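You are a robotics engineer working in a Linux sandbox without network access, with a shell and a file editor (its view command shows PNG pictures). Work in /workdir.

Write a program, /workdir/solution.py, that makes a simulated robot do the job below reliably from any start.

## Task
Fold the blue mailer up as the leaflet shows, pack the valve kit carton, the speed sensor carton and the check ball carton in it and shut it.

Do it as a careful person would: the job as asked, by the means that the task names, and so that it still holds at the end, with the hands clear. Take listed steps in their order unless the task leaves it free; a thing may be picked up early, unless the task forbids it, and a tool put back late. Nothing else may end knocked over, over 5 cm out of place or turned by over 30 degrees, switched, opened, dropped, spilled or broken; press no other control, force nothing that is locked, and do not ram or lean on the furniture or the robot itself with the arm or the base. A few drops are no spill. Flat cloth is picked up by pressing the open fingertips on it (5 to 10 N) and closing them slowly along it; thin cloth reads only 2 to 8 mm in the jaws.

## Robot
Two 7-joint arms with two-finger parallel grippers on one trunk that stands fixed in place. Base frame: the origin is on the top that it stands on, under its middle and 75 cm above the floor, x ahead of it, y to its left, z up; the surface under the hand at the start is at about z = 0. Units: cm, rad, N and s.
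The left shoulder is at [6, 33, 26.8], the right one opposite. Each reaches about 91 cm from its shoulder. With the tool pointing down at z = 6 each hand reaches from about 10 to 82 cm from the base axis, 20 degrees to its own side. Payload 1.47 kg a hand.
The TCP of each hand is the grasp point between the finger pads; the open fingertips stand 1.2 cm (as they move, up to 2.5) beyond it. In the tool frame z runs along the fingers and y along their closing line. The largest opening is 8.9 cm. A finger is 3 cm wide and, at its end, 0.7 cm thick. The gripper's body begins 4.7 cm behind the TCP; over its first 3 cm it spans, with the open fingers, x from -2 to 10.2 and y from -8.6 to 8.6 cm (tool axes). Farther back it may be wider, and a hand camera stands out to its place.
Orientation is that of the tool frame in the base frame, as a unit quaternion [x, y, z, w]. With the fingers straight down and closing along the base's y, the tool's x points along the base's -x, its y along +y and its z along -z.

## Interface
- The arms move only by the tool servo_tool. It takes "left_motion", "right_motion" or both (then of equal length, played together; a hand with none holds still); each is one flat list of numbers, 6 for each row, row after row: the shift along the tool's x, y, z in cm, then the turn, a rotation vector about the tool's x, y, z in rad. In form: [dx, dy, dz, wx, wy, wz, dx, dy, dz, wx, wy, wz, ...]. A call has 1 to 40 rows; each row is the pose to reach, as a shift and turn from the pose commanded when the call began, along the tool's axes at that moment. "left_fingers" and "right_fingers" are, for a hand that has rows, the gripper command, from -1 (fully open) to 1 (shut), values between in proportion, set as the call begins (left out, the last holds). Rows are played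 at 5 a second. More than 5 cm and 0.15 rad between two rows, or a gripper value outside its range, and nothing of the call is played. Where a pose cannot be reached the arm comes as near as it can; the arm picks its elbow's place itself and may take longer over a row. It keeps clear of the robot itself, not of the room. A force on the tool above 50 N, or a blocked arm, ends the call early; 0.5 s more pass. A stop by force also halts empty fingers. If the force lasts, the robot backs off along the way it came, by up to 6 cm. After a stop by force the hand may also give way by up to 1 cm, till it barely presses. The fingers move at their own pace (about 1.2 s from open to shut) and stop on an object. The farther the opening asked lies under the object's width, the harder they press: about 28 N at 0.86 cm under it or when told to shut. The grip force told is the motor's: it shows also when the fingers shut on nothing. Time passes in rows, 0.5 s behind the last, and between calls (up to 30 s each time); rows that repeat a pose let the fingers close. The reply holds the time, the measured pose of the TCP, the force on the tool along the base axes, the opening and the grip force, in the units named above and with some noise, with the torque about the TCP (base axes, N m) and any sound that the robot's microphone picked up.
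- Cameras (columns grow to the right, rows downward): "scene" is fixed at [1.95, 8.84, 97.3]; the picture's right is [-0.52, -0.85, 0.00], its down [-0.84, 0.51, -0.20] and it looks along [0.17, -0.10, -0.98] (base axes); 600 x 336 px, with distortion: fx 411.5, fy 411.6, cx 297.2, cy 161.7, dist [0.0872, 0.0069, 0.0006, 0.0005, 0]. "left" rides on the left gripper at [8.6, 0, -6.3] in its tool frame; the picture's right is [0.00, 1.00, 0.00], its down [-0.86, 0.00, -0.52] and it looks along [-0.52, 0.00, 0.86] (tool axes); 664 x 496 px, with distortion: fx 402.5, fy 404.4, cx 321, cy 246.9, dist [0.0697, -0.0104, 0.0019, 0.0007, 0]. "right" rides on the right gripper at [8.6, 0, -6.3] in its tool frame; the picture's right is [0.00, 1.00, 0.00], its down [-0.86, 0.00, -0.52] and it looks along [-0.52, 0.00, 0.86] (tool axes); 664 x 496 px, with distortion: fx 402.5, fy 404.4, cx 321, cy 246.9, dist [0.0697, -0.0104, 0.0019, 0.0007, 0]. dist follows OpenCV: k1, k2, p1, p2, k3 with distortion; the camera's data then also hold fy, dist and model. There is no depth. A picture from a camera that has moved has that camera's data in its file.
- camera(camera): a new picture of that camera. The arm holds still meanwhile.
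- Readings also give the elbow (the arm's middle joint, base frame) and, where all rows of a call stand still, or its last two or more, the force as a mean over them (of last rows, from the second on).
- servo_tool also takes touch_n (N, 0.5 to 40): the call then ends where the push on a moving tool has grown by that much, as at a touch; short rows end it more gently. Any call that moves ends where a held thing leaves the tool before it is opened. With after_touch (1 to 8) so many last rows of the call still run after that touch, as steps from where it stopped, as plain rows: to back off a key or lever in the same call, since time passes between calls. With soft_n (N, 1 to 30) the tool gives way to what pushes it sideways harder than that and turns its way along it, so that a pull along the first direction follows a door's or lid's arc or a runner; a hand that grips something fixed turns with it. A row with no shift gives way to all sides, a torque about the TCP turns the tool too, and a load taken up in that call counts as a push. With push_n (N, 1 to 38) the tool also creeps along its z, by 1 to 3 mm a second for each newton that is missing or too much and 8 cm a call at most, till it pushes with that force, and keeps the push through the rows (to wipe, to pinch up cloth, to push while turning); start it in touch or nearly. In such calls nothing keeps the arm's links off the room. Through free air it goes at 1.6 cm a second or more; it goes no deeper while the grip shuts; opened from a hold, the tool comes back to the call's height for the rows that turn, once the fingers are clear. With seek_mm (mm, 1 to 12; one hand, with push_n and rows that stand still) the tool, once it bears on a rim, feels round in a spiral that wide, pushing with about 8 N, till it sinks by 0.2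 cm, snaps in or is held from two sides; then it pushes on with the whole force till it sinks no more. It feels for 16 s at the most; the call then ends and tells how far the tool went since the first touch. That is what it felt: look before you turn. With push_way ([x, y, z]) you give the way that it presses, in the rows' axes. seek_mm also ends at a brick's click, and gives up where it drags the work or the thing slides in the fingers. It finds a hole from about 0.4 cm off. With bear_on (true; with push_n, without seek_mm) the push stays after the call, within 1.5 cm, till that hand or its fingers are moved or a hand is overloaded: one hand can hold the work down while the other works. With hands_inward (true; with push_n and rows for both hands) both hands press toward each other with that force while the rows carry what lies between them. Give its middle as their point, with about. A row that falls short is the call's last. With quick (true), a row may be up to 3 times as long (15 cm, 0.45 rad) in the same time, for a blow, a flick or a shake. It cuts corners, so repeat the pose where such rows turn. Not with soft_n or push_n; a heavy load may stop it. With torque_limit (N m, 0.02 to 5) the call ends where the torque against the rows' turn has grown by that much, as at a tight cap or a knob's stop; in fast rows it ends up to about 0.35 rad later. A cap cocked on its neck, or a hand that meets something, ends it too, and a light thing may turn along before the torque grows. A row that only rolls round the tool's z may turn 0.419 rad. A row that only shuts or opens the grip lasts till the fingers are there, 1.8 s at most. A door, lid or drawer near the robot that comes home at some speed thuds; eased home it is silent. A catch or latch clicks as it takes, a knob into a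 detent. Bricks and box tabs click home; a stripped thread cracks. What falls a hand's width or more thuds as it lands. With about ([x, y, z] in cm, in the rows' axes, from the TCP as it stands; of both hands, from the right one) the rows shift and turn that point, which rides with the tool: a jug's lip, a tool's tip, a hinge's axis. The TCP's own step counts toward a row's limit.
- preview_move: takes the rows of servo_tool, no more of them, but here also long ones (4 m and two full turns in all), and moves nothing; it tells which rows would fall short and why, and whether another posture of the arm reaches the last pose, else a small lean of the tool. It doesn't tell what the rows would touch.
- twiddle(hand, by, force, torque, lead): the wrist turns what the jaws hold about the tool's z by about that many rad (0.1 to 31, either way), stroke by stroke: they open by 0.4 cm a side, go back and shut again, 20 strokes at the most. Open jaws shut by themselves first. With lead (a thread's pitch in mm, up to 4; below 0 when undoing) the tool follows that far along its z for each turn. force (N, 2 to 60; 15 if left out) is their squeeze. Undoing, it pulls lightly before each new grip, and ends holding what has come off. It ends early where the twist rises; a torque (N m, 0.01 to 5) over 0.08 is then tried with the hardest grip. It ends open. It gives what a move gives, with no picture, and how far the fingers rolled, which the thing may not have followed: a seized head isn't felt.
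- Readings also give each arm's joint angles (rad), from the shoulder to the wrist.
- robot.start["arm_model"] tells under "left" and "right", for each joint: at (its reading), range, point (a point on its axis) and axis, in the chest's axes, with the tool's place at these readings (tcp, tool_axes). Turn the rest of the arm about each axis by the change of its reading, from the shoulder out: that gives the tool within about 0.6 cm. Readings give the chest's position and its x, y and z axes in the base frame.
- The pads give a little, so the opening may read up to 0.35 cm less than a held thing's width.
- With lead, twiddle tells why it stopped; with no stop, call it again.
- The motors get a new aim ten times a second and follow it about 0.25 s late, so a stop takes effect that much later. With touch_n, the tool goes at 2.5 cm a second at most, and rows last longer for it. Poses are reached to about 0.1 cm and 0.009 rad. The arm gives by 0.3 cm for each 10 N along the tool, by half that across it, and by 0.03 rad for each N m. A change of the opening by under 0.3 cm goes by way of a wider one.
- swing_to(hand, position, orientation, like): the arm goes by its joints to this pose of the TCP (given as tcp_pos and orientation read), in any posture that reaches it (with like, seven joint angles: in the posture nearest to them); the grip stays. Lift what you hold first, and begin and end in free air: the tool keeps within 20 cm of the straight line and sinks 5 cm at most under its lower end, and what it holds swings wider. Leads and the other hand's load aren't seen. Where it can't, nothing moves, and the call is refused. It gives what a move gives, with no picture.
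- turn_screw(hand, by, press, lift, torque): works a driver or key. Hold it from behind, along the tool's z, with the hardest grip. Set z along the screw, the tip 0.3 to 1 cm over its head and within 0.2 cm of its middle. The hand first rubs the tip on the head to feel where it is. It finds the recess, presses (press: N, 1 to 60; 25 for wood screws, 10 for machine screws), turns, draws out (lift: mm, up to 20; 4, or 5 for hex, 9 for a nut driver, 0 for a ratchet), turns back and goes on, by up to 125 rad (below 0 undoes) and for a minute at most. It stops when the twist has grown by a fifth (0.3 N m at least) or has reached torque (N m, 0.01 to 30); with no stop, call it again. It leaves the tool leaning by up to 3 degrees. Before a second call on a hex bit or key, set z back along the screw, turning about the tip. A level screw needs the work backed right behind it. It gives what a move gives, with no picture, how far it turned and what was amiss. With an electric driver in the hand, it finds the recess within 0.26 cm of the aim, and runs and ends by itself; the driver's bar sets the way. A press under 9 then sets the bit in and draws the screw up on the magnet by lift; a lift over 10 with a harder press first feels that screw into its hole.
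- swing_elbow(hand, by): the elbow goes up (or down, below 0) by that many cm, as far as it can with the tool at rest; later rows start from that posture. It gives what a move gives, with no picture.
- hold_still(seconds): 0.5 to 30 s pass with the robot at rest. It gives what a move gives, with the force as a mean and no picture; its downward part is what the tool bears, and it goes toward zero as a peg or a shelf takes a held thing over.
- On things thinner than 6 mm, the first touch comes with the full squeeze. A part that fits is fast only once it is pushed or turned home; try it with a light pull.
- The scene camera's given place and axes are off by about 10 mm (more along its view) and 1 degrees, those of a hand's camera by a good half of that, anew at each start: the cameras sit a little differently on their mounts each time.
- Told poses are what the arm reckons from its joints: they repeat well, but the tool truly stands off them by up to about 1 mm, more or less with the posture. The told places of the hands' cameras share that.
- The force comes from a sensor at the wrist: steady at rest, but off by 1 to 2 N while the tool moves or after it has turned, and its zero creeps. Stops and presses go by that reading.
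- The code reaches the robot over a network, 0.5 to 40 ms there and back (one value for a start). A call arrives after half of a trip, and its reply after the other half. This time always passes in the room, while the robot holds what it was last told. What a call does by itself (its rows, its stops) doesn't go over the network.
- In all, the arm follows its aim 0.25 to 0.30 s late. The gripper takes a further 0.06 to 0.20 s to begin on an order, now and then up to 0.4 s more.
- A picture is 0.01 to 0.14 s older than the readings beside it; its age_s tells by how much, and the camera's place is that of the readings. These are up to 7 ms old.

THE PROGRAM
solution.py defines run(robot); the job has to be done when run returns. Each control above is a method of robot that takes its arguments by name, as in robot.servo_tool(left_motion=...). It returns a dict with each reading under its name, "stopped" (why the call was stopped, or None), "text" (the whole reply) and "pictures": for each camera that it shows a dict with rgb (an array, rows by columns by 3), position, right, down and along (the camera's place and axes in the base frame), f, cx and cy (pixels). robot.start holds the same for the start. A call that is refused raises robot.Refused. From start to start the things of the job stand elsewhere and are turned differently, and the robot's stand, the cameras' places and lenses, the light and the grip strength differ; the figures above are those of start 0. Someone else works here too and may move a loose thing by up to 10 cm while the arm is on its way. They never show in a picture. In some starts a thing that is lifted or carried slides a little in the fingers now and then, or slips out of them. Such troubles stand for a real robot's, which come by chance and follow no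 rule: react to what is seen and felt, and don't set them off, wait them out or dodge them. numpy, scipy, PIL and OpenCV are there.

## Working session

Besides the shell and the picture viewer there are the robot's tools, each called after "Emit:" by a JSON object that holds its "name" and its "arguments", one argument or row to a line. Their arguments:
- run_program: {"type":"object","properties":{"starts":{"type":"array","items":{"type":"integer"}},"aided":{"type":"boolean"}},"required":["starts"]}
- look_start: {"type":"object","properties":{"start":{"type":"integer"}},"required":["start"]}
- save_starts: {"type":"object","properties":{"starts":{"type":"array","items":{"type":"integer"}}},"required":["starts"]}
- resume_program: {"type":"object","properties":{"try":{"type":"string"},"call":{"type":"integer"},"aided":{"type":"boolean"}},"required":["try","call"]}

Start 0 reads:
t: 0.0
left_tcp_pos: [44.85, 11.46, 26.72]
left_orientation: [0.001, 1.0, 0.0, 0.0]
left_ft_force: [0.0, 0.0, 0.0]
left_moment: [0.0, 0.0, 0.0]
left_finger_gap: 8.88
left_finger_force: 0.1
left_joint angles: [0.555, -0.108, -0.047, 2.047, -0.005, 1.203, -2.632]
left_elbow: [7.89, 32.11, 56.51]
right_tcp_pos: [36.3, -28.72, 33.51]
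right_orientation: [0.0, 1.0, 0.0, 0.0]
right_ft_force: [0.0, 0.0, 0.0]
right_moment: [0.0, 0.0, 0.0]
right_finger_gap: 8.88
right_finger_force: 0.1
right_joint angles: [1.232, -0.867, -0.681, 2.229, -0.503, 1.646, -2.433]
right_elbow: [2.51, -52.69, 48.91]
chest position: [-0.01, 0.0, 26.8]
chest axes: [[1.0, -0.0004, 0.0], [0.0004, 1.0, 0.0], [0.0, 0.0, 1.0]]
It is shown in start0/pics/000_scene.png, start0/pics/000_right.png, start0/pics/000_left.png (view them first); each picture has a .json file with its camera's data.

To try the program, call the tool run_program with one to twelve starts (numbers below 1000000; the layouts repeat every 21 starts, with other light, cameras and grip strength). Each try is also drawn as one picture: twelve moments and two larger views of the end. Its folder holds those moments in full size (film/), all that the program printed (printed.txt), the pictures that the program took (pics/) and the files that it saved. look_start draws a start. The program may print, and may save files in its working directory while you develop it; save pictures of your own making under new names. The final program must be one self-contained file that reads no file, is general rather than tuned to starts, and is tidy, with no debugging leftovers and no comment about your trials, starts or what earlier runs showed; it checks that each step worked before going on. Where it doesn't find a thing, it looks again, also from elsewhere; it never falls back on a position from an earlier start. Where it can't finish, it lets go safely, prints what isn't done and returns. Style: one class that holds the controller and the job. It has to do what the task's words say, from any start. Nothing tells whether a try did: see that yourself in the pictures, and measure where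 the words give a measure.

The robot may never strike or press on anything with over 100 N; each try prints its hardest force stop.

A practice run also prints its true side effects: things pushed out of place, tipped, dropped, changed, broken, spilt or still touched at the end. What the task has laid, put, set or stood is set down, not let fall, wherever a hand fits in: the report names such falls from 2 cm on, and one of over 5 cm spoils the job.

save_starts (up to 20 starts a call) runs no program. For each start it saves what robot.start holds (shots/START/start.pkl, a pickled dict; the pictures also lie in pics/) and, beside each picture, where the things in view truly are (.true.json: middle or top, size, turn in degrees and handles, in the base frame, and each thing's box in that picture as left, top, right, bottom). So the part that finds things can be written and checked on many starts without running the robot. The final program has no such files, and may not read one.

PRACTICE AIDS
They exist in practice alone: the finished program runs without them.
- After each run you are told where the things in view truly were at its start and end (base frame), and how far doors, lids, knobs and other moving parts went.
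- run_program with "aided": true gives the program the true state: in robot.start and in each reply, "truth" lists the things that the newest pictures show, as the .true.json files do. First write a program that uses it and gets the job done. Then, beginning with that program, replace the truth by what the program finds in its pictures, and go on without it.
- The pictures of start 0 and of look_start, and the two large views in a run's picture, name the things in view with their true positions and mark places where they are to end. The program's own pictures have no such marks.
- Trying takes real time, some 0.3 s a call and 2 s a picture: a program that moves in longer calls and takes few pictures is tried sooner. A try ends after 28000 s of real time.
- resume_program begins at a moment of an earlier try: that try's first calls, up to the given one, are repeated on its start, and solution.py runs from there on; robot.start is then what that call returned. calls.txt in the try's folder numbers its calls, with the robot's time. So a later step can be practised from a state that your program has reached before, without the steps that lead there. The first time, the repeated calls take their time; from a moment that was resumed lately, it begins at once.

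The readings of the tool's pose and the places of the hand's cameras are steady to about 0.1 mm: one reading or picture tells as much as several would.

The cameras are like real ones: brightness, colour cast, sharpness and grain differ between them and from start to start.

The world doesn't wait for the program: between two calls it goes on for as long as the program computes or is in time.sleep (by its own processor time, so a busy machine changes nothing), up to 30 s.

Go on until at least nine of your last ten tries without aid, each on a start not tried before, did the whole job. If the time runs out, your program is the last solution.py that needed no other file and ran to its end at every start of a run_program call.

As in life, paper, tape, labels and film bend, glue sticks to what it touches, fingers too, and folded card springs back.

```bash
cd /workdir; ls -laR . | head -50; cat start0/pics/*.json; nproc; free -g; python3 -c "import cv2, numpy, scipy; print(cv2.__version__, numpy.__version__, scipy.__version__)"; pip list 2>/dev/null
```

```text
.:
total 16
drwxr-xr-x  4 agent agent 4096 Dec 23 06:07 .
drwxr-xr-x 22 root  root  4096 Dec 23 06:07 ..
drwxr-xr-x  2 agent agent 4096 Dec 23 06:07 pics
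drwxr-xr-x  3 agent agent 4096 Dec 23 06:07 start0

./pics:
total 8
drwxr-xr-x 2 agent agent 4096 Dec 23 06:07 .
drwxr-xr-x 4 agent agent 4096 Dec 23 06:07 ..

./start0:
total 12
drwxr-xr-x 3 agent agent 4096 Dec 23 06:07 .
drwxr-xr-x 4 agent agent 4096 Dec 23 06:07 ..
drwxr-xr-x 2 agent agent 4096 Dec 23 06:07 pics

./start0/pics:
total 1232
drwxr-xr-x 2 agent agent   4096 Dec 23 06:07 .
drwxr-xr-x 3 agent agent   4096 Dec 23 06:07 ..
-rw-r--r-- 1 agent agent    272 Jan  1  1970 000_left.json
-rw-r--r-- 1 agent agent 514228 Jan  1  1970 000_left.png
-rw-r--r-- 1 agent agent    272 Jan  1  1970 000_right.json
-rw-r--r-- 1 agent agent 419367 Jan  1  1970 000_right.png
-rw-r--r-- 1 agent agent    269 Jan  1  1970 000_scene.json
-rw-r--r-- 1 agent agent 300072 Jan  1  1970 000_scene.png
{"position": [36.16, 11.46, 33.02], "right": [0.0012, 1.0, -0.0006], "down": [0.8564, -0.0007, 0.5162], "along": [0.5162, -0.0011, -0.8564], "f": 402.5, "cx": 321.0, "cy": 246.9, "fy": 404.4, "dist": [0.0697, -0.0104, 0.0019, 0.0007, 0], "model": "radial", "age_s": 0.047}{"position": [27.66, -28.73, 39.76], "right": [0.0007, 1.0, -0.0008], "down": [0.8565, -0.0001, 0.5162], "along": [0.5162, -0.001, -0.8565], "f": 402.5, "cx": 321.0, "cy": 246.9, "fy": 404.4, "dist": [0.0697, -0.0104, 0.0019, 0.0007, 0], "model": "radial", "age_s": 0.036}{"position": [1.95, 8.84, 97.3], "right": [-0.5191, -0.8547, 0.0], "down": [-0.8371, 0.5084, -0.202], "along": [0.1727, -0.1049, -0.9794], "f": 411.5, "cx": 297.2, "cy": 161.7, "fy": 411.6, "dist": [0.0872, 0.0069, 0.0006, 0.0005, 0], "model": "radial", "age_s": 0.093}2
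               total        used        free      shared  buff/cache   available
Mem:               3           0           3           0           0           3
Swap:              0           0           0
4.12.0 2.3.5 1.16.1
```

View /workdir/start0/pics/000_scene.png

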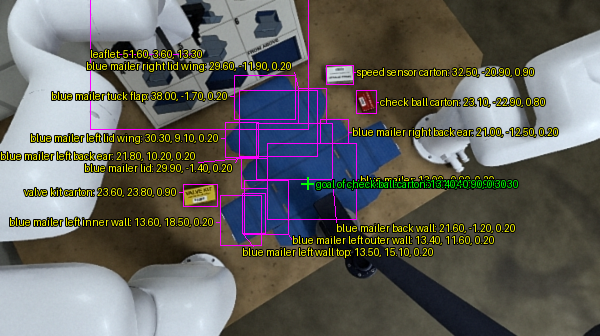

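View /workdir/start0/pics/000_left.png

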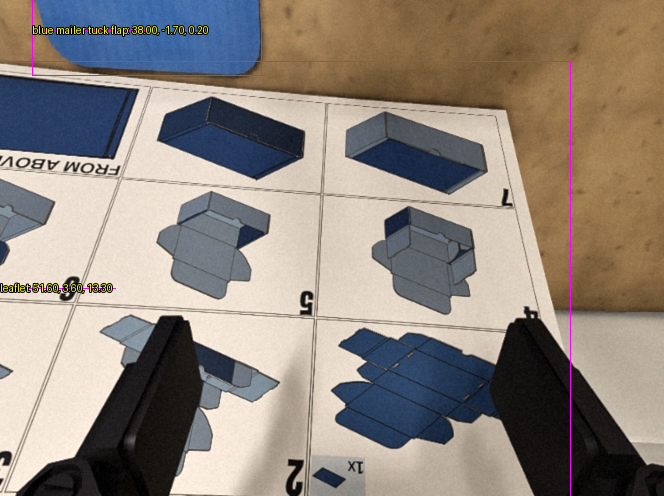

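View /workdir/start0/pics/000_right.png

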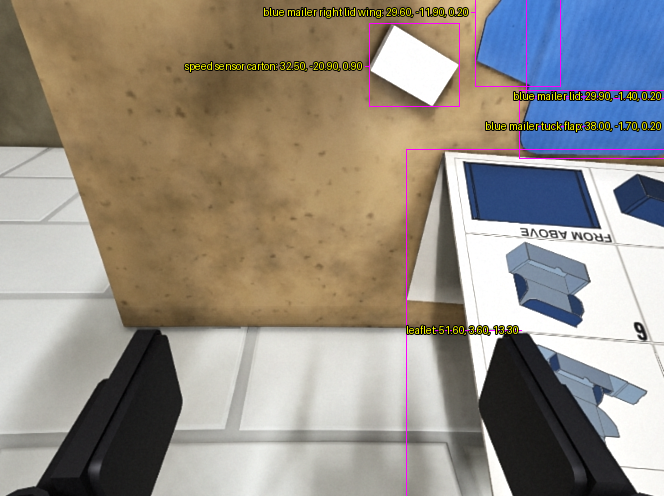

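Emit:
{"name": "save_starts", "arguments": {
  "starts": [0,1,2,3,4,5,6,7,8,9,10,11,12,13,14,15,16,17,18,19]
}}

```text
shots/0: start.pkl, pics/000_scene.true.json, pics/000_right.true.json, pics/000_left.true.json
shots/1: start.pkl, pics/000_scene.true.json, pics/000_right.true.json, pics/000_left.true.json
shots/2: start.pkl, pics/000_scene.true.json, pics/000_right.true.json, pics/000_left.true.json
shots/3: start.pkl, pics/000_scene.true.json, pics/000_right.true.json, pics/000_left.true.json
shots/4: start.pkl, pics/000_scene.true.json, pics/000_right.true.json, pics/000_left.true.json
shots/5: start.pkl, pics/000_scene.true.json, pics/000_right.true.json, pics/000_left.true.json
shots/6: start.pkl, pics/000_scene.true.json, pics/000_right.true.json, pics/000_left.true.json
shots/7: start.pkl, pics/000_scene.true.json, pics/000_right.true.json, pics/000_left.true.json
shots/8: start.pkl, pics/000_scene.true.json, pics/000_right.true.json, pics/000_left.true.json
shots/9: start.pkl, pics/000_scene.true.json, pics/000_right.true.json, pics/000_left.true.json
shots/10: start.pkl, pics/000_scene.true.json, pics/000_right.true.json, pics/000_left.true.json
shots/11: start.pkl, pics/000_scene.true.json, pics/000_right.true.json, pics/000_left.true.json
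shots/12: start.pkl, pics/000_scene.true.json, pics/000_right.true.json, pics/000_left.true.json
shots/13: start.pkl, pics/000_scene.true.json, pics/000_right.true.json, pics/000_left.true.json
shots/14: start.pkl, pics/000_scene.true.json, pics/000_right.true.json, pics/000_left.true.json
shots/15: start.pkl, pics/000_scene.true.json, pics/000_right.true.json, pics/000_left.true.json
shots/16: start.pkl, pics/000_scene.true.json, pics/000_right.true.json, pics/000_left.true.json
shots/17: start.pkl, pics/000_scene.true.json, pics/000_right.true.json, pics/000_left.true.json
shots/18: start.pkl, pics/000_scene.true.json, pics/000_right.true.json, pics/000_left.true.json
shots/19: start.pkl, pics/000_scene.true.json, pics/000_right.true.json, pics/000_left.true.json
```

Emit:
{"name": "look_start", "arguments": {
  "start": 1
}}

```text
t: 0.0
left_tcp_pos: [40.03, 50.05, 26.4]
left_orientation: [-0.001, 1.0, 0.0, 0.0]
left_ft_force: [0.0, 0.0, 0.0]
left_moment: [0.0, 0.0, 0.0]
left_finger_gap: 8.87
left_finger_force: 0.1
left_joint angles: [-1.031, -0.372, 0.497, 2.258, 0.185, 1.216, 2.515]
left_elbow: [4.91, 26.29, 55.8]
right_tcp_pos: [46.23, 0.79, 27.59]
right_orientation: [0.0, 1.0, 0.0, 0.0]
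right_ft_force: [0.0, 0.0, 0.0]
right_moment: [0.0, 0.0, 0.0]
right_finger_gap: 8.87
right_finger_force: 0.2
right_joint angles: [0.55, 0.166, 0.162, 1.703, -0.028, 1.276, -2.423]
right_elbow: [14.01, -27.11, 54.82]
chest position: [-0.0, 0.0, 26.81]
chest axes: [[1.0, -0.0004, 0.0], [0.0004, 1.0, 0.0], [0.0, 0.0, 1.0]]
pictures: runs/002_start1/pics/000_scene.png, runs/002_start1/pics/000_right.png, runs/002_start1/pics/000_left.png
```

```bash
cd /workdir; ls shots/0 shots/0/pics runs/*; python3 -c "
import json,pickle
d=json.load(open('shots/0/pics/000_scene.true.json'))
print(type(d))
for t in (d if isinstance(d,list) else d.items()): print(t)
s=pickle.load(open('shots/0/start.pkl','rb'))
for k,v in s.items():
    if k!='pictures': print(k,':',v)
print({k:(v if k!='rgb' else v.shape) for k,v in s['pictures']['scene'].items()})
"
```

```text
runs/002_start1:
pics

shots/0:
pics
start.pkl

shots/0/pics:
000_left.json
000_left.png
000_left.true.json
000_right.json
000_right.png
000_right.true.json
000_scene.json
000_scene.png
000_scene.true.json
<class 'dict'>
('time_s', 0.0)
('things', [{'name': 'blue mailer', 'centre': [13.0, -0.9, 0.2], 'size': [18.6, 10.8, 0.3], 'yaw': -92.0, 'tilt': 0, 'foot_top_z': [0.0, 0.3], 'box': [267, 143, 356, 219]}, {'name': 'valve kit carton', 'centre': [23.6, 23.8, 0.9], 'size': [7.2, 3.6, 1.7], 'yaw': -110.0, 'tilt': 0, 'foot_top_z': [0.0, 1.7], 'box': [183, 184, 217, 206]}, {'name': 'blue mailer inside', 'top': [13.4, -0.9, 0.3], 'size': [14.2, 8.1], 'yaw': -92.0}, {'name': 'speed sensor carton', 'centre': [32.5, -20.9, 0.9], 'size': [6.6, 3.8, 1.8], 'yaw': 63.0, 'tilt': 0, 'foot_top_z': [0.0, 1.8], 'box': [326, 65, 353, 84]}, {'name': 'check ball carton', 'centre': [23.1, -22.9, 0.8], 'size': [4.8, 3.4, 1.6], 'yaw': 168.0, 'tilt': 0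, 'foot_top_z': [0.0, 1.6], 'box': [356, 90, 376, 113]}, {'name': 'leaflet', 'centre': [51.6, 3.6, 13.3], 'size': [42.0, 19.3, 26.5], 'yaw': -95.0, 'tilt': 0, 'foot_top_z': [0.0, 26.5], 'box': [90, -17, 308, 129]}, {'name': 'blue mailer left lid wing', 'centre': [30.3, 9.1, 0.2], 'handles': [[31.4, 11.3, 0.2]], 'moves': 'turns', 'axis': [1.0, -0.03, 0.0], 'pivot': [30.0, 6.8, 0.2], 'now': 0.0, 'shut_open': [90.0, 0.0], 'box': [225, 122, 258, 157]}, {'name': 'blue mailer tuck flap', 'centre': [38.0, -1.7, 0.2], 'handles': [[40.0, -1.8, 0.2]], 'moves': 'turns', 'axis': [-0.03, -1.0, 0.0], 'pivot': [35.1, -1.6, 0.2], 'now': 0.0, 'shut_open': [90.0, 0.0], 'box': [234, 75, 295, 119]}, {'name': 'blue mailer lid', 'centre': [29.9, -1.4, 0.2], 'moves': 'turns', 'axis': [-0.03, -1.0, 0.0], 'pivot': [24.7, -1.3, 0.2], 'now': 0.0, 'shut_open': [90.0, 0.0], 'box': [239, 90, 317, 156]}, {'name': 'blue mailer left back ear', 'centre': [21.8, 10.2, 0.2], 'handles': [[21.4, 12.0, 0.2]], 'moves': 'turns', 'axis': [1.0, -0.03, 0.0], 'pivot': [21.9, 7.8, 0.2], 'now': -0.0, 'shut_open': [90.0, 0.0], 'box': [241, 158, 267, 188]}, {'name': 'blue mailer back wall', 'centre': [21.6, -1.2, 0.2], 'moves': 'turns', 'axis': [-0.03, -1.0, 0.0], 'pivot': [18.4, -1.1, 0.2], 'now': -0.0, 'shut_open': [90.0, 0.0], 'box': [256, 123, 332, 179]}, {'name': 'blue mailer right lid wing', 'centre': [29.6, -11.9, 0.2], 'handles': [[30.6, -14.3, 0.2]], 'moves': 'turns', 'axis': [-1.0, 0.03, 0.0], 'pivot': [29.5, -9.6, 0.2], 'now': 0.0, 'shut_open': [90.0, 0.0], 'box': [298, 88, 326, 123]}, {'name': 'blue mailer right back ear', 'centre': [21.0, -12.5, 0.2], 'handles': [[20.6, -14.3, 0.2]], 'moves': 'turns', 'axis': [-1.0, 0.03, 0.0], 'pivot': [21.3, -10.2, 0.2], 'now': -0.0, 'shut_open': [90.0, 0.0], 'box': [320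, 119, 348, 143]}, {'name': 'blue mailer left outer wall', 'centre': [13.4, 11.6, 0.2], 'moves': 'turns', 'axis': [1.0, -0.03, 0.0], 'pivot': [13.3, 8.4, 0.2], 'now': 0.0, 'shut_open': [90.0, 0.0], 'box': [244, 180, 288, 234]}, {'name': 'blue mailer left wall top', 'centre': [13.5, 15.1, 0.2], 'moves': 'turns', 'axis': [1.0, -0.03, 0.0], 'pivot': [13.5, 14.7, 0.2], 'now': -0.0, 'shut_open': [90.0, 0.0], 'box': [242, 193, 265, 233]}, {'name': 'blue mailer left inner wall', 'centre': [13.6, 18.5, 0.2], 'handles': [[13.7, 20.8, 0.2]], 'moves': 'turns', 'axis': [1.0, -0.03, 0.0], 'pivot': [13.5, 15.4, 0.2], 'now': -0.0, 'shut_open': [90.0, 0.0], 'box': [220, 195, 261, 245]}])
stopped : None
text : t: 0.0
left_tcp_pos: [44.85, 11.46, 26.72]
left_orientation: [0.001, 1.0, 0.0, 0.0]
left_ft_force: [0.0, 0.0, 0.0]
left_moment: [0.0, 0.0, 0.0]
left_finger_gap: 8.88
left_finger_force: 0.1
left_joint angles: [0.555, -0.108, -0.047, 2.047, -0.005, 1.203, -2.632]
left_elbow: [7.89, 32.11, 56.51]
right_tcp_pos: [36.3, -28.72, 33.51]
right_orientation: [0.0, 1.0, 0.0, 0.0]
right_ft_force: [0.0, 0.0, 0.0]
right_moment: [0.0, 0.0, 0.0]
right_finger_gap: 8.88
right_finger_force: 0.1
right_joint angles: [1.232, -0.867, -0.681, 2.229, -0.503, 1.646, -2.433]
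right_elbow: [2.51, -52.69, 48.91]
chest position: [-0.01, 0.0, 26.8]
chest axes: [[1.0, -0.0004, 0.0], [0.0004, 1.0, 0.0], [0.0, 0.0, 1.0]]
t : 0.0
left_tcp_pos : [44.85, 11.46, 26.72]
left_orientation : [0.001, 1.0, 0.0, 0.0]
left_ft_force : [0.0, 0.0, 0.0]
left_moment : [0.0, 0.0, 0.0]
left_finger_gap : 8.88
left_finger_force : 0.1
left_joint angles : [0.555, -0.108, -0.047, 2.047, -0.005, 1.203, -2.632]
left_elbow : [7.89, 32.11, 56.51]
right_tcp_pos : [36.3, -28.72, 33.51]
right_orientation : [0.0, 1.0, 0.0, 0.0]
right_ft_force : [0.0, 0.0, 0.0]
right_moment : [0.0, 0.0, 0.0]
right_finger_gap : 8.88
right_finger_force : 0.1
right_joint angles : [1.232, -0.867, -0.681, 2.229, -0.503, 1.646, -2.433]
right_elbow : [2.51, -52.69, 48.91]
chest position : [-0.01, 0.0, 26.8]
chest axes : [[1.0, -0.0004, 0.0], [0.0004, 1.0, 0.0], [0.0, 0.0, 1.0]]
arm_model : {'left': {'at': [0.55519, -0.10804, -0.04643, 2.04692, -0.00559, 1.20236, -2.63143], 'range': [[-3.05433, 3.05433], [-2.02458, 2.05949], [-3.05433, 3.05433], [-0.05236, 3.15905], [-3.05433, 3.05433], [-1.65806, 3.10669], [-3.05433, 3.05433]], 'point': [[6.0, 33.0, 0.0], [6.0, 33.0, 0.0], [3.32, 34.66, 29.13], [7.88, 32.12, 29.7], [38.2, 15.17, 24.6], [38.2, 15.17, 24.6], [44.83, 11.46, 14.9]], 'axis': [[0.0, 0.0, -1.0], [0.5271, 0.8498, 0.0], [0.0916, -0.0568, -0.9942], [0.4873, 0.8732, -0.005], [-0.8138, 0.4562, 0.36], [0.489, 0.8723, 0.0001], [-0.0003, 0.0, 1.0]], 'slides': [False, False, False, False, False, False, False], 'tcp': [44.84, 11.46, -0.08], 'tool_axes': [[-1.0, 0.0008, -0.0003], [0.0008, 1.0, 0.0], [0.0003, 0.0, -1.0]]}, 'right': {'at': [1.23133, -0.86813, -0.68085, 2.22791, -0.50283, 1.64567, -2.43334], 'range': [[-3.05433, 3.05433], [-2.02458, 2.05949], [-3.05433, 3.05433], [-0.05236, 3.15905], [-3.05433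, 3.05433], [-1.65806, 3.10669], [-3.05433, 3.05433]], 'point': [[6.0, -33.0, 0.0], [6.0, -33.0, 0.0], [-1.44, -54.08, 18.94], [2.55, -52.7, 22.05], [30.54, -33.65, 31.38], [30.54, -33.65, 31.38], [36.31, -28.71, 21.68]], 'axis': [[0.0, 0.0, 1.0], [-0.9429, 0.333, 0.0], [-0.2541, -0.7196, 0.6463], [-0.5972, 0.6423, 0.4804], [0.7575, 0.6485, 0.0746], [-0.6503, 0.7597, -0.0003], [0.0001, -0.0003, -1.0]], 'slides': [False, False, False, False, False, False, False], 'tcp': [36.31, -28.72, 6.7], 'tool_axes': [[-1.0, 0.0003, -0.0001], [0.0003, 1.0, -0.0003], [0.0001, -0.0003, -1.0]]}}
{'position': array([ 1.95,  8.84, 97.3 ]), 'right': array([-0.5191, -0.8547,  0.    ]), 'down': array([-0.8371,  0.5084, -0.202 ]), 'along': array([ 0.1727, -0.1049, -0.9794]), 'f': 411.5, 'cx': 297.2, 'cy': 161.7, 'fy': 411.6, 'dist': array([0.0872, 0.0069, 0.0006, 0.0005, 0.    ]), 'model': 'radial', 'age_s': 0.093, 'rgb': (336, 600, 3)}
```

Emit:
{"name": "save_starts", "arguments": {
  "starts": [20,21,22,23,24,25,26,27,28,29,30,31,32,33,34,35,36,37,38,39]
}}

```text
shots/20: start.pkl, pics/000_scene.true.json, pics/000_right.true.json, pics/000_left.true.json
shots/21: start.pkl, pics/000_scene.true.json, pics/000_right.true.json, pics/000_left.true.json
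shots/22: start.pkl, pics/000_scene.true.json, pics/000_right.true.json, pics/000_left.true.json
shots/23: start.pkl, pics/000_scene.true.json, pics/000_right.true.json, pics/000_left.true.json
shots/24: start.pkl, pics/000_scene.true.json, pics/000_right.true.json, pics/000_left.true.json
shots/25: start.pkl, pics/000_scene.true.json, pics/000_right.true.json, pics/000_left.true.json
shots/26: start.pkl, pics/000_scene.true.json, pics/000_right.true.json, pics/000_left.true.json
shots/27: start.pkl, pics/000_scene.true.json, pics/000_right.true.json, pics/000_left.true.json
shots/28: start.pkl, pics/000_scene.true.json, pics/000_right.true.json, pics/000_left.true.json
shots/29: start.pkl, pics/000_scene.true.json, pics/000_right.true.json, pics/000_left.true.json
shots/30: start.pkl, pics/000_scene.true.json, pics/000_right.true.json, pics/000_left.true.json
shots/31: start.pkl, pics/000_scene.true.json, pics/000_right.true.json, pics/000_left.true.json
shots/32: start.pkl, pics/000_scene.true.json, pics/000_right.true.json, pics/000_left.true.json
shots/33: start.pkl, pics/000_scene.true.json, pics/000_right.true.json, pics/000_left.true.json
shots/34: start.pkl, pics/000_scene.true.json, pics/000_right.true.json, pics/000_left.true.json
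shots/35: start.pkl, pics/000_scene.true.json, pics/000_right.true.json, pics/000_left.true.json
shots/36: start.pkl, pics/000_scene.true.json, pics/000_right.true.json, pics/000_left.true.json
shots/37: start.pkl, pics/000_scene.true.json, pics/000_right.true.json, pics/000_left.true.json
shots/38: start.pkl, pics/000_scene.true.json, pics/000_right.true.json, pics/000_left.true.json
shots/39: start.pkl, pics/000_scene.true.json, pics/000_right.true.json, pics/000_left.true.json
```

```bash
cd /workdir; mkdir -p tmp; python3 -c "
import json,pickle,numpy as np
from PIL import Image
ims=[]
for i in range(21):
    s=pickle.load(open(f'shots/{i}/start.pkl','rb'))
    ims.append(s['pictures']['scene']['rgb'])
    d=json.load(open(f'shots/{i}/pics/000_scene.true.json'))
    print(i, s['left_tcp_pos'], s['right_tcp_pos'], s['pictures']['scene']['position'], s['pictures']['scene']['rgb'].shape, s['chest position'])
    for t in d['things']:
        if 'size' in t: print('    ',t['name'],t.get('centre',t.get('top')),t['size'],t['yaw'])
for k in range(0,21,6):
    sub=ims[k:k+6]
    while len(sub)<6: sub.append(np.zeros_like(ims[0]))
    Image.fromarray(np.vstack([np.hstack(sub[j:j+2]) for j in (0,2,4)])).save(f'tmp/sc{k}.png')
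"
```

```text
0 [44.85, 11.46, 26.72] [36.3, -28.72, 33.51] [ 1.95  8.84 97.3 ] (336, 600, 3) [-0.01, 0.0, 26.8]
     blue mailer [13.0, -0.9, 0.2] [18.6, 10.8, 0.3] -92.0
     valve kit carton [23.6, 23.8, 0.9] [7.2, 3.6, 1.7] -110.0
     blue mailer inside [13.4, -0.9, 0.3] [14.2, 8.1] -92.0
     speed sensor carton [32.5, -20.9, 0.9] [6.6, 3.8, 1.8] 63.0
     check ball carton [23.1, -22.9, 0.8] [4.8, 3.4, 1.6] 168.0
     leaflet [51.6, 3.6, 13.3] [42.0, 19.3, 26.5] -95.0
1 [40.03, 50.05, 26.4] [46.23, 0.79, 27.59] [ -2.43  -9.66 104.15] (336, 600, 3) [-0.0, 0.0, 26.81]
     blue mailer [12.8, 11.1, 0.2] [18.6, 10.8, 0.3] -93.0
     valve kit carton [35.3, 51.9, 0.9] [7.2, 3.6, 1.7] -10.0
     blue mailer inside [13.2, 11.1, 0.3] [14.2, 8.1] -93.0
     speed sensor carton [9.3, -19.6, 0.9] [6.6, 3.8, 1.8] -83.0
     check ball carton [17.1, -22.8, 0.8] [4.8, 3.4, 1.6] -149.0
     leaflet [51.4, 17.5, 13.3] [42.0, 19.3, 26.5] -92.0
2 [39.35, 50.56, 28.0] [38.95, 4.0, 29.25] [-17.71 -29.63  92.16] (336, 600, 3) [0.0, -0.01, 26.81]
     blue mailer [11.5, 16.3, 0.2] [18.6, 10.8, 0.3] -101.0
     valve kit carton [28.3, 40.2, 0.9] [7.2, 3.6, 1.7] 177.0
     blue mailer inside [11.9, 16.3, 0.3] [14.2, 8.1] -101.0
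     speed sensor carton [31.8, -6.4, 0.9] [6.6, 3.8, 1.8] -177.0
     check ball carton [7.5, -21.1, 0.8] [4.8, 3.4, 1.6] 20.0
     leaflet [50.9, 8.9, 13.3] [42.0, 19.3, 26.5] -86.0
3 [46.28, -0.76, 32.45] [6.78, -73.04, 28.79] [-37.7  -22.64 143.68] (336, 600, 3) [-0.01, -0.0, 26.83]
     blue mailer [7.4, -16.5, 0.2] [18.6, 10.8, 0.3] -98.0
     valve kit carton [37.7, 21.1, 0.9] [7.2, 3.6, 1.7] 109.0
     blue mailer inside [7.8, -16.5, 0.3] [14.2, 8.1] -98.0
     speed sensor carton [24.8, -39.0, 0.9] [6.6, 3.8, 1.8] -95.0
     check ball carton [12.5, -48.0, 0.8] [4.8, 3.4, 1.6] 12.0
     leaflet [50.1, -7.0, 13.3] [42.0, 19.3, 26.5] -93.0
4 [30.21, 46.6, 29.37] [46.19, 2.81, 23.66] [-3.48 -6.6  94.94] (336, 600, 3) [0.01, -0.0, 26.8]
     blue mailer [11.3, 15.6, 0.2] [18.6, 10.8, 0.3] -97.0
     valve kit carton [24.6, 45.2, 0.9] [7.2, 3.6, 1.7] 72.0
     blue mailer inside [11.7, 15.5, 0.3] [14.2, 8.1] -97.0
     speed sensor carton [13.0, -15.2, 0.9] [6.6, 3.8, 1.8] -73.0
     check ball carton [28.3, -10.8, 0.8] [4.8, 3.4, 1.6] 61.0
     leaflet [51.6, 21.7, 13.3] [42.0, 19.3, 26.5] -91.0
5 [39.95, 50.1, 26.94] [38.67, 6.21, 32.71] [  2.48  -5.03 103.11] (336, 600, 3) [-0.01, 0.0, 26.8]
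     blue mailer [12.0, 14.6, 0.2] [18.6, 10.8, 0.3] -98.0
     valve kit carton [31.0, 44.3, 0.9] [7.2, 3.6, 1.7] 118.0
     blue mailer inside [12.4, 14.5, 0.3] [14.2, 8.1] -98.0
     speed sensor carton [25.7, -13.6, 0.9] [6.6, 3.8, 1.8] -97.0
     check ball carton [8.6, -13.8, 0.8] [4.8, 3.4, 1.6] -161.0
     leaflet [50.5, 15.9, 13.3] [42.0, 19.3, 26.5] -83.0
6 [40.9, 50.9, 34.13] [46.26, 1.98, 27.56] [-31.51 -24.98  85.93] (336, 600, 3) [-0.0, -0.0, 26.8]
     blue mailer [6.3, 16.8, 0.2] [18.6, 10.8, 0.3] -80.0
     valve kit carton [35.0, 42.3, 0.9] [7.2, 3.6, 1.7] -87.0
     blue mailer inside [6.7, 16.9, 0.3] [14.2, 8.1] -80.0
     speed sensor carton [15.9, -14.0, 0.9] [6.6, 3.8, 1.8] -92.0
     check ball carton [37.2, -18.1, 0.8] [4.8, 3.4, 1.6] 159.0
     leaflet [51.7, 25.2, 13.3] [42.0, 19.3, 26.5] -94.0
7 [35.1, 50.79, 33.16] [46.29, 0.64, 31.43] [-49.15 -46.11  35.93] (336, 600, 3) [-0.0, -0.0, 26.8]
     blue mailer [9.5, 15.9, 0.2] [18.6, 10.8, 0.3] -95.0
     speed sensor carton [22.1, -14.0, 0.9] [6.6, 3.8, 1.8] 170.0
     check ball carton [1.0, -13.1, 0.8] [4.8, 3.4, 1.6] -116.0
     leaflet [50.9, 19.8, 13.3] [42.0, 19.3, 26.5] -95.0
8 [46.2, -3.34, 29.78] [6.78, -73.06, 30.45] [ -1.52  -5.05 103.68] (336, 600, 3) [-0.0, -0.01, 26.81]
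     blue mailer [5.9, -16.9, 0.2] [18.6, 10.8, 0.3] -78.0
     valve kit carton [25.3, 8.0, 0.9] [7.2, 3.6, 1.7] 21.0
     blue mailer inside [6.3, -16.9, 0.3] [14.2, 8.1] -78.0
     speed sensor carton [18.5, -43.2, 0.9] [6.6, 3.8, 1.8] 104.0
     check ball carton [28.2, -38.7, 0.8] [4.8, 3.4, 1.6] -108.0
     leaflet [49.6, -12.9, 13.3] [42.0, 19.3, 26.5] -96.0
9 [46.16, -2.74, 27.15] [42.51, -47.91, 26.87] [-1.33  8.57 99.68] (336, 600, 3) [0.03, -0.01, 26.82]
     blue mailer [12.7, -15.6, 0.2] [18.6, 10.8, 0.3] -80.0
     valve kit carton [20.2, 16.1, 0.9] [7.2, 3.6, 1.7] 125.0
     blue mailer inside [13.1, -15.5, 0.3] [14.2, 8.1] -80.0
     speed sensor carton [31.6, -39.7, 0.9] [6.6, 3.8, 1.8] 7.0
     check ball carton [26.2, -32.6, 0.8] [4.8, 3.4, 1.6] 164.0
     leaflet [51.4, -7.9, 13.3] [42.0, 19.3, 26.5] -94.0
10 [39.04, -3.67, 29.43] [43.38, -44.79, 32.02] [ -0.91  -8.77 106.32] (336, 600, 3) [0.01, 0.01, 26.81]
     blue mailer [9.3, -16.0, 0.2] [18.6, 10.8, 0.3] -101.0
     valve kit carton [29.1, 18.9, 0.9] [7.2, 3.6, 1.7] -112.0
     blue mailer inside [9.7, -16.1, 0.3] [14.2, 8.1] -101.0
     speed sensor carton [33.0, -44.5, 0.9] [6.6, 3.8, 1.8] 6.0
     check ball carton [40.2, -33.7, 0.8] [4.8, 3.4, 1.6] 141.0
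     leaflet [50.0, 5.2, 13.3] [42.0, 19.3, 26.5] -85.0
11 [53.48, -1.47, 25.83] [39.65, -45.18, 29.97] [ 1.3300e+00 -2.0000e-02  1.0275e+02] (336, 600, 3) [-0.01, 0.01, 26.79]
     blue mailer [4.5, -16.5, 0.2] [18.6, 10.8, 0.3] -78.0
     valve kit carton [28.7, 22.5, 0.9] [7.2, 3.6, 1.7] 180.0
     blue mailer inside [4.9, -16.4, 0.3] [14.2, 8.1] -78.0
     speed sensor carton [31.1, -30.3, 0.9] [6.6, 3.8, 1.8] -170.0
     check ball carton [22.6, -32.1, 0.8] [4.8, 3.4, 1.6] 109.0
     leaflet [52.7, 5.5, 13.3] [42.0, 19.3, 26.5] -89.0
12 [45.84, -6.2, 24.54] [6.84, -73.04, 34.18] [-19.99  28.81  78.54] (336, 600, 3) [-0.01, 0.02, 26.82]
     blue mailer [11.0, -15.5, 0.2] [18.6, 10.8, 0.3] -77.0
     valve kit carton [27.2, 9.6, 0.9] [7.2, 3.6, 1.7] 36.0
     blue mailer inside [11.4, -15.4, 0.3] [14.2, 8.1] -77.0
     speed sensor carton [8.5, -52.0, 0.9] [6.6, 3.8, 1.8] 0.0
     check ball carton [20.6, -44.4, 0.8] [4.8, 3.4, 1.6] 4.0
     leaflet [50.5, -11.0, 13.3] [42.0, 19.3, 26.5] -94.0
13 [41.54, 47.51, 30.31] [38.69, 6.11, 32.31] [-38.75 -52.89  34.99] (336, 600, 3) [0.01, -0.01, 26.81]
     blue mailer [9.0, 16.9, 0.2] [18.6, 10.8, 0.3] -82.0
     valve kit carton [25.6, 42.0, 0.9] [7.2, 3.6, 1.7] -56.0
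     speed sensor carton [27.3, -4.1, 0.9] [6.6, 3.8, 1.8] -45.0
     check ball carton [16.3, -12.9, 0.8] [4.8, 3.4, 1.6] 162.0
     leaflet [49.5, 19.2, 13.3] [42.0, 19.3, 26.5] -89.0
14 [43.15, 47.36, 24.5] [46.26, 2.19, 29.81] [ -8.91 -10.33  99.2 ] (336, 600, 3) [0.0, -0.01, 26.79]
     blue mailer [10.9, 14.5, 0.2] [18.6, 10.8, 0.3] -86.0
     blue mailer inside [11.3, 14.6, 0.3] [14.2, 8.1] -86.0
     speed sensor carton [26.2, -4.8, 0.9] [6.6, 3.8, 1.8] -10.0
     check ball carton [4.3, -13.4, 0.8] [4.8, 3.4, 1.6] 77.0
     leaflet [51.4, 9.3, 13.3] [42.0, 19.3, 26.5] -92.0
15 [45.8, 48.38, 32.96] [46.24, 1.35, 34.06] [-52.79 -72.28  86.1 ] (336, 600, 3) [-0.0, -0.0, 26.8]
     blue mailer [6.6, 15.3, 0.2] [18.6, 10.8, 0.3] -90.0
     valve kit carton [18.7, 43.6, 0.9] [7.2, 3.6, 1.7] 101.0
     blue mailer inside [7.0, 15.3, 0.3] [14.2, 8.1] -90.0
     speed sensor carton [18.8, -8.7, 0.9] [6.6, 3.8, 1.8] -86.0
     check ball carton [0.1, -13.3, 0.8] [4.8, 3.4, 1.6] -142.0
     leaflet [50.5, 18.1, 13.3] [42.0, 19.3, 26.5] -86.0
16 [44.33, 13.21, 28.64] [36.2, -14.94, 33.24] [ -8.78 -17.33 101.38] (336, 600, 3) [0.02, 0.01, 26.8]
     blue mailer [14.8, 8.8, 0.2] [18.6, 10.8, 0.3] -89.0
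     valve kit carton [27.3, 35.5, 0.9] [7.2, 3.6, 1.7] -65.0
     blue mailer inside [15.2, 8.8, 0.3] [14.2, 8.1] -89.0
     speed sensor carton [24.7, -26.9, 0.9] [6.6, 3.8, 1.8] 114.0
     check ball carton [26.3, -39.0, 0.8] [4.8, 3.4, 1.6] 81.0
     leaflet [52.4, 11.2, 13.3] [42.0, 19.3, 26.5] -92.0
17 [36.63, 52.73, 32.45] [46.2, 3.14, 31.89] [ -3.17   8.36 107.31] (336, 600, 3) [0.0, -0.01, 26.79]
     blue mailer [9.8, 15.1, 0.2] [18.6, 10.8, 0.3] -91.0
     valve kit carton [23.8, 34.3, 0.9] [7.2, 3.6, 1.7] 75.0
     blue mailer inside [10.2, 15.1, 0.3] [14.2, 8.1] -91.0
     speed sensor carton [31.3, -5.6, 0.9] [6.6, 3.8, 1.8] -39.0
     check ball carton [7.4, -19.0, 0.8] [4.8, 3.4, 1.6] -4.0
     leaflet [50.4, 18.6, 13.3] [42.0, 19.3, 26.5] -90.0
18 [41.92, 45.12, 34.07] [38.57, 6.86, 32.71] [-8.94 -8.87 98.71] (336, 600, 3) [0.01, -0.0, 26.82]
     blue mailer [13.3, 14.3, 0.2] [18.6, 10.8, 0.3] -108.0
     valve kit carton [33.1, 47.9, 0.9] [7.2, 3.6, 1.7] -45.0
     blue mailer inside [13.7, 14.2, 0.3] [14.2, 8.1] -108.0
     speed sensor carton [26.8, -11.4, 0.9] [6.6, 3.8, 1.8] 97.0
     check ball carton [10.4, -14.6, 0.8] [4.8, 3.4, 1.6] -129.0
     leaflet [51.3, 18.5, 13.3] [42.0, 19.3, 26.5] -92.0
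19 [41.77, 51.09, 24.43] [46.27, 1.87, 28.22] [  0.66 -13.31  97.26] (336, 600, 3) [0.0, 0.01, 26.8]
     blue mailer [6.1, 17.2, 0.2] [18.6, 10.8, 0.3] -89.0
     valve kit carton [27.5, 46.5, 0.9] [7.2, 3.6, 1.7] -143.0
     blue mailer inside [6.5, 17.2, 0.3] [14.2, 8.1] -89.0
     speed sensor carton [34.2, -10.1, 0.9] [6.6, 3.8, 1.8] -81.0
     check ball carton [16.0, -4.0, 0.8] [4.8, 3.4, 1.6] 106.0
     leaflet [51.0, 22.2, 13.3] [42.0, 19.3, 26.5] -85.0
20 [43.65, 46.96, 26.54] [46.21, 2.45, 31.2] [-36.7  -47.18  33.95] (336, 600, 3) [-0.0, -0.0, 26.79]
     blue mailer [8.0, 16.7, 0.2] [18.6, 10.8, 0.3] -98.0
     valve kit carton [24.2, 47.5, 0.9] [7.2, 3.6, 1.7] -54.0
     speed sensor carton [34.9, -1.3, 0.9] [6.6, 3.8, 1.8] 91.0
     check ball carton [31.2, -11.4, 0.8] [4.8, 3.4, 1.6] 122.0
     leaflet [50.6, 16.9, 13.3] [42.0, 19.3, 26.5] -83.0
```

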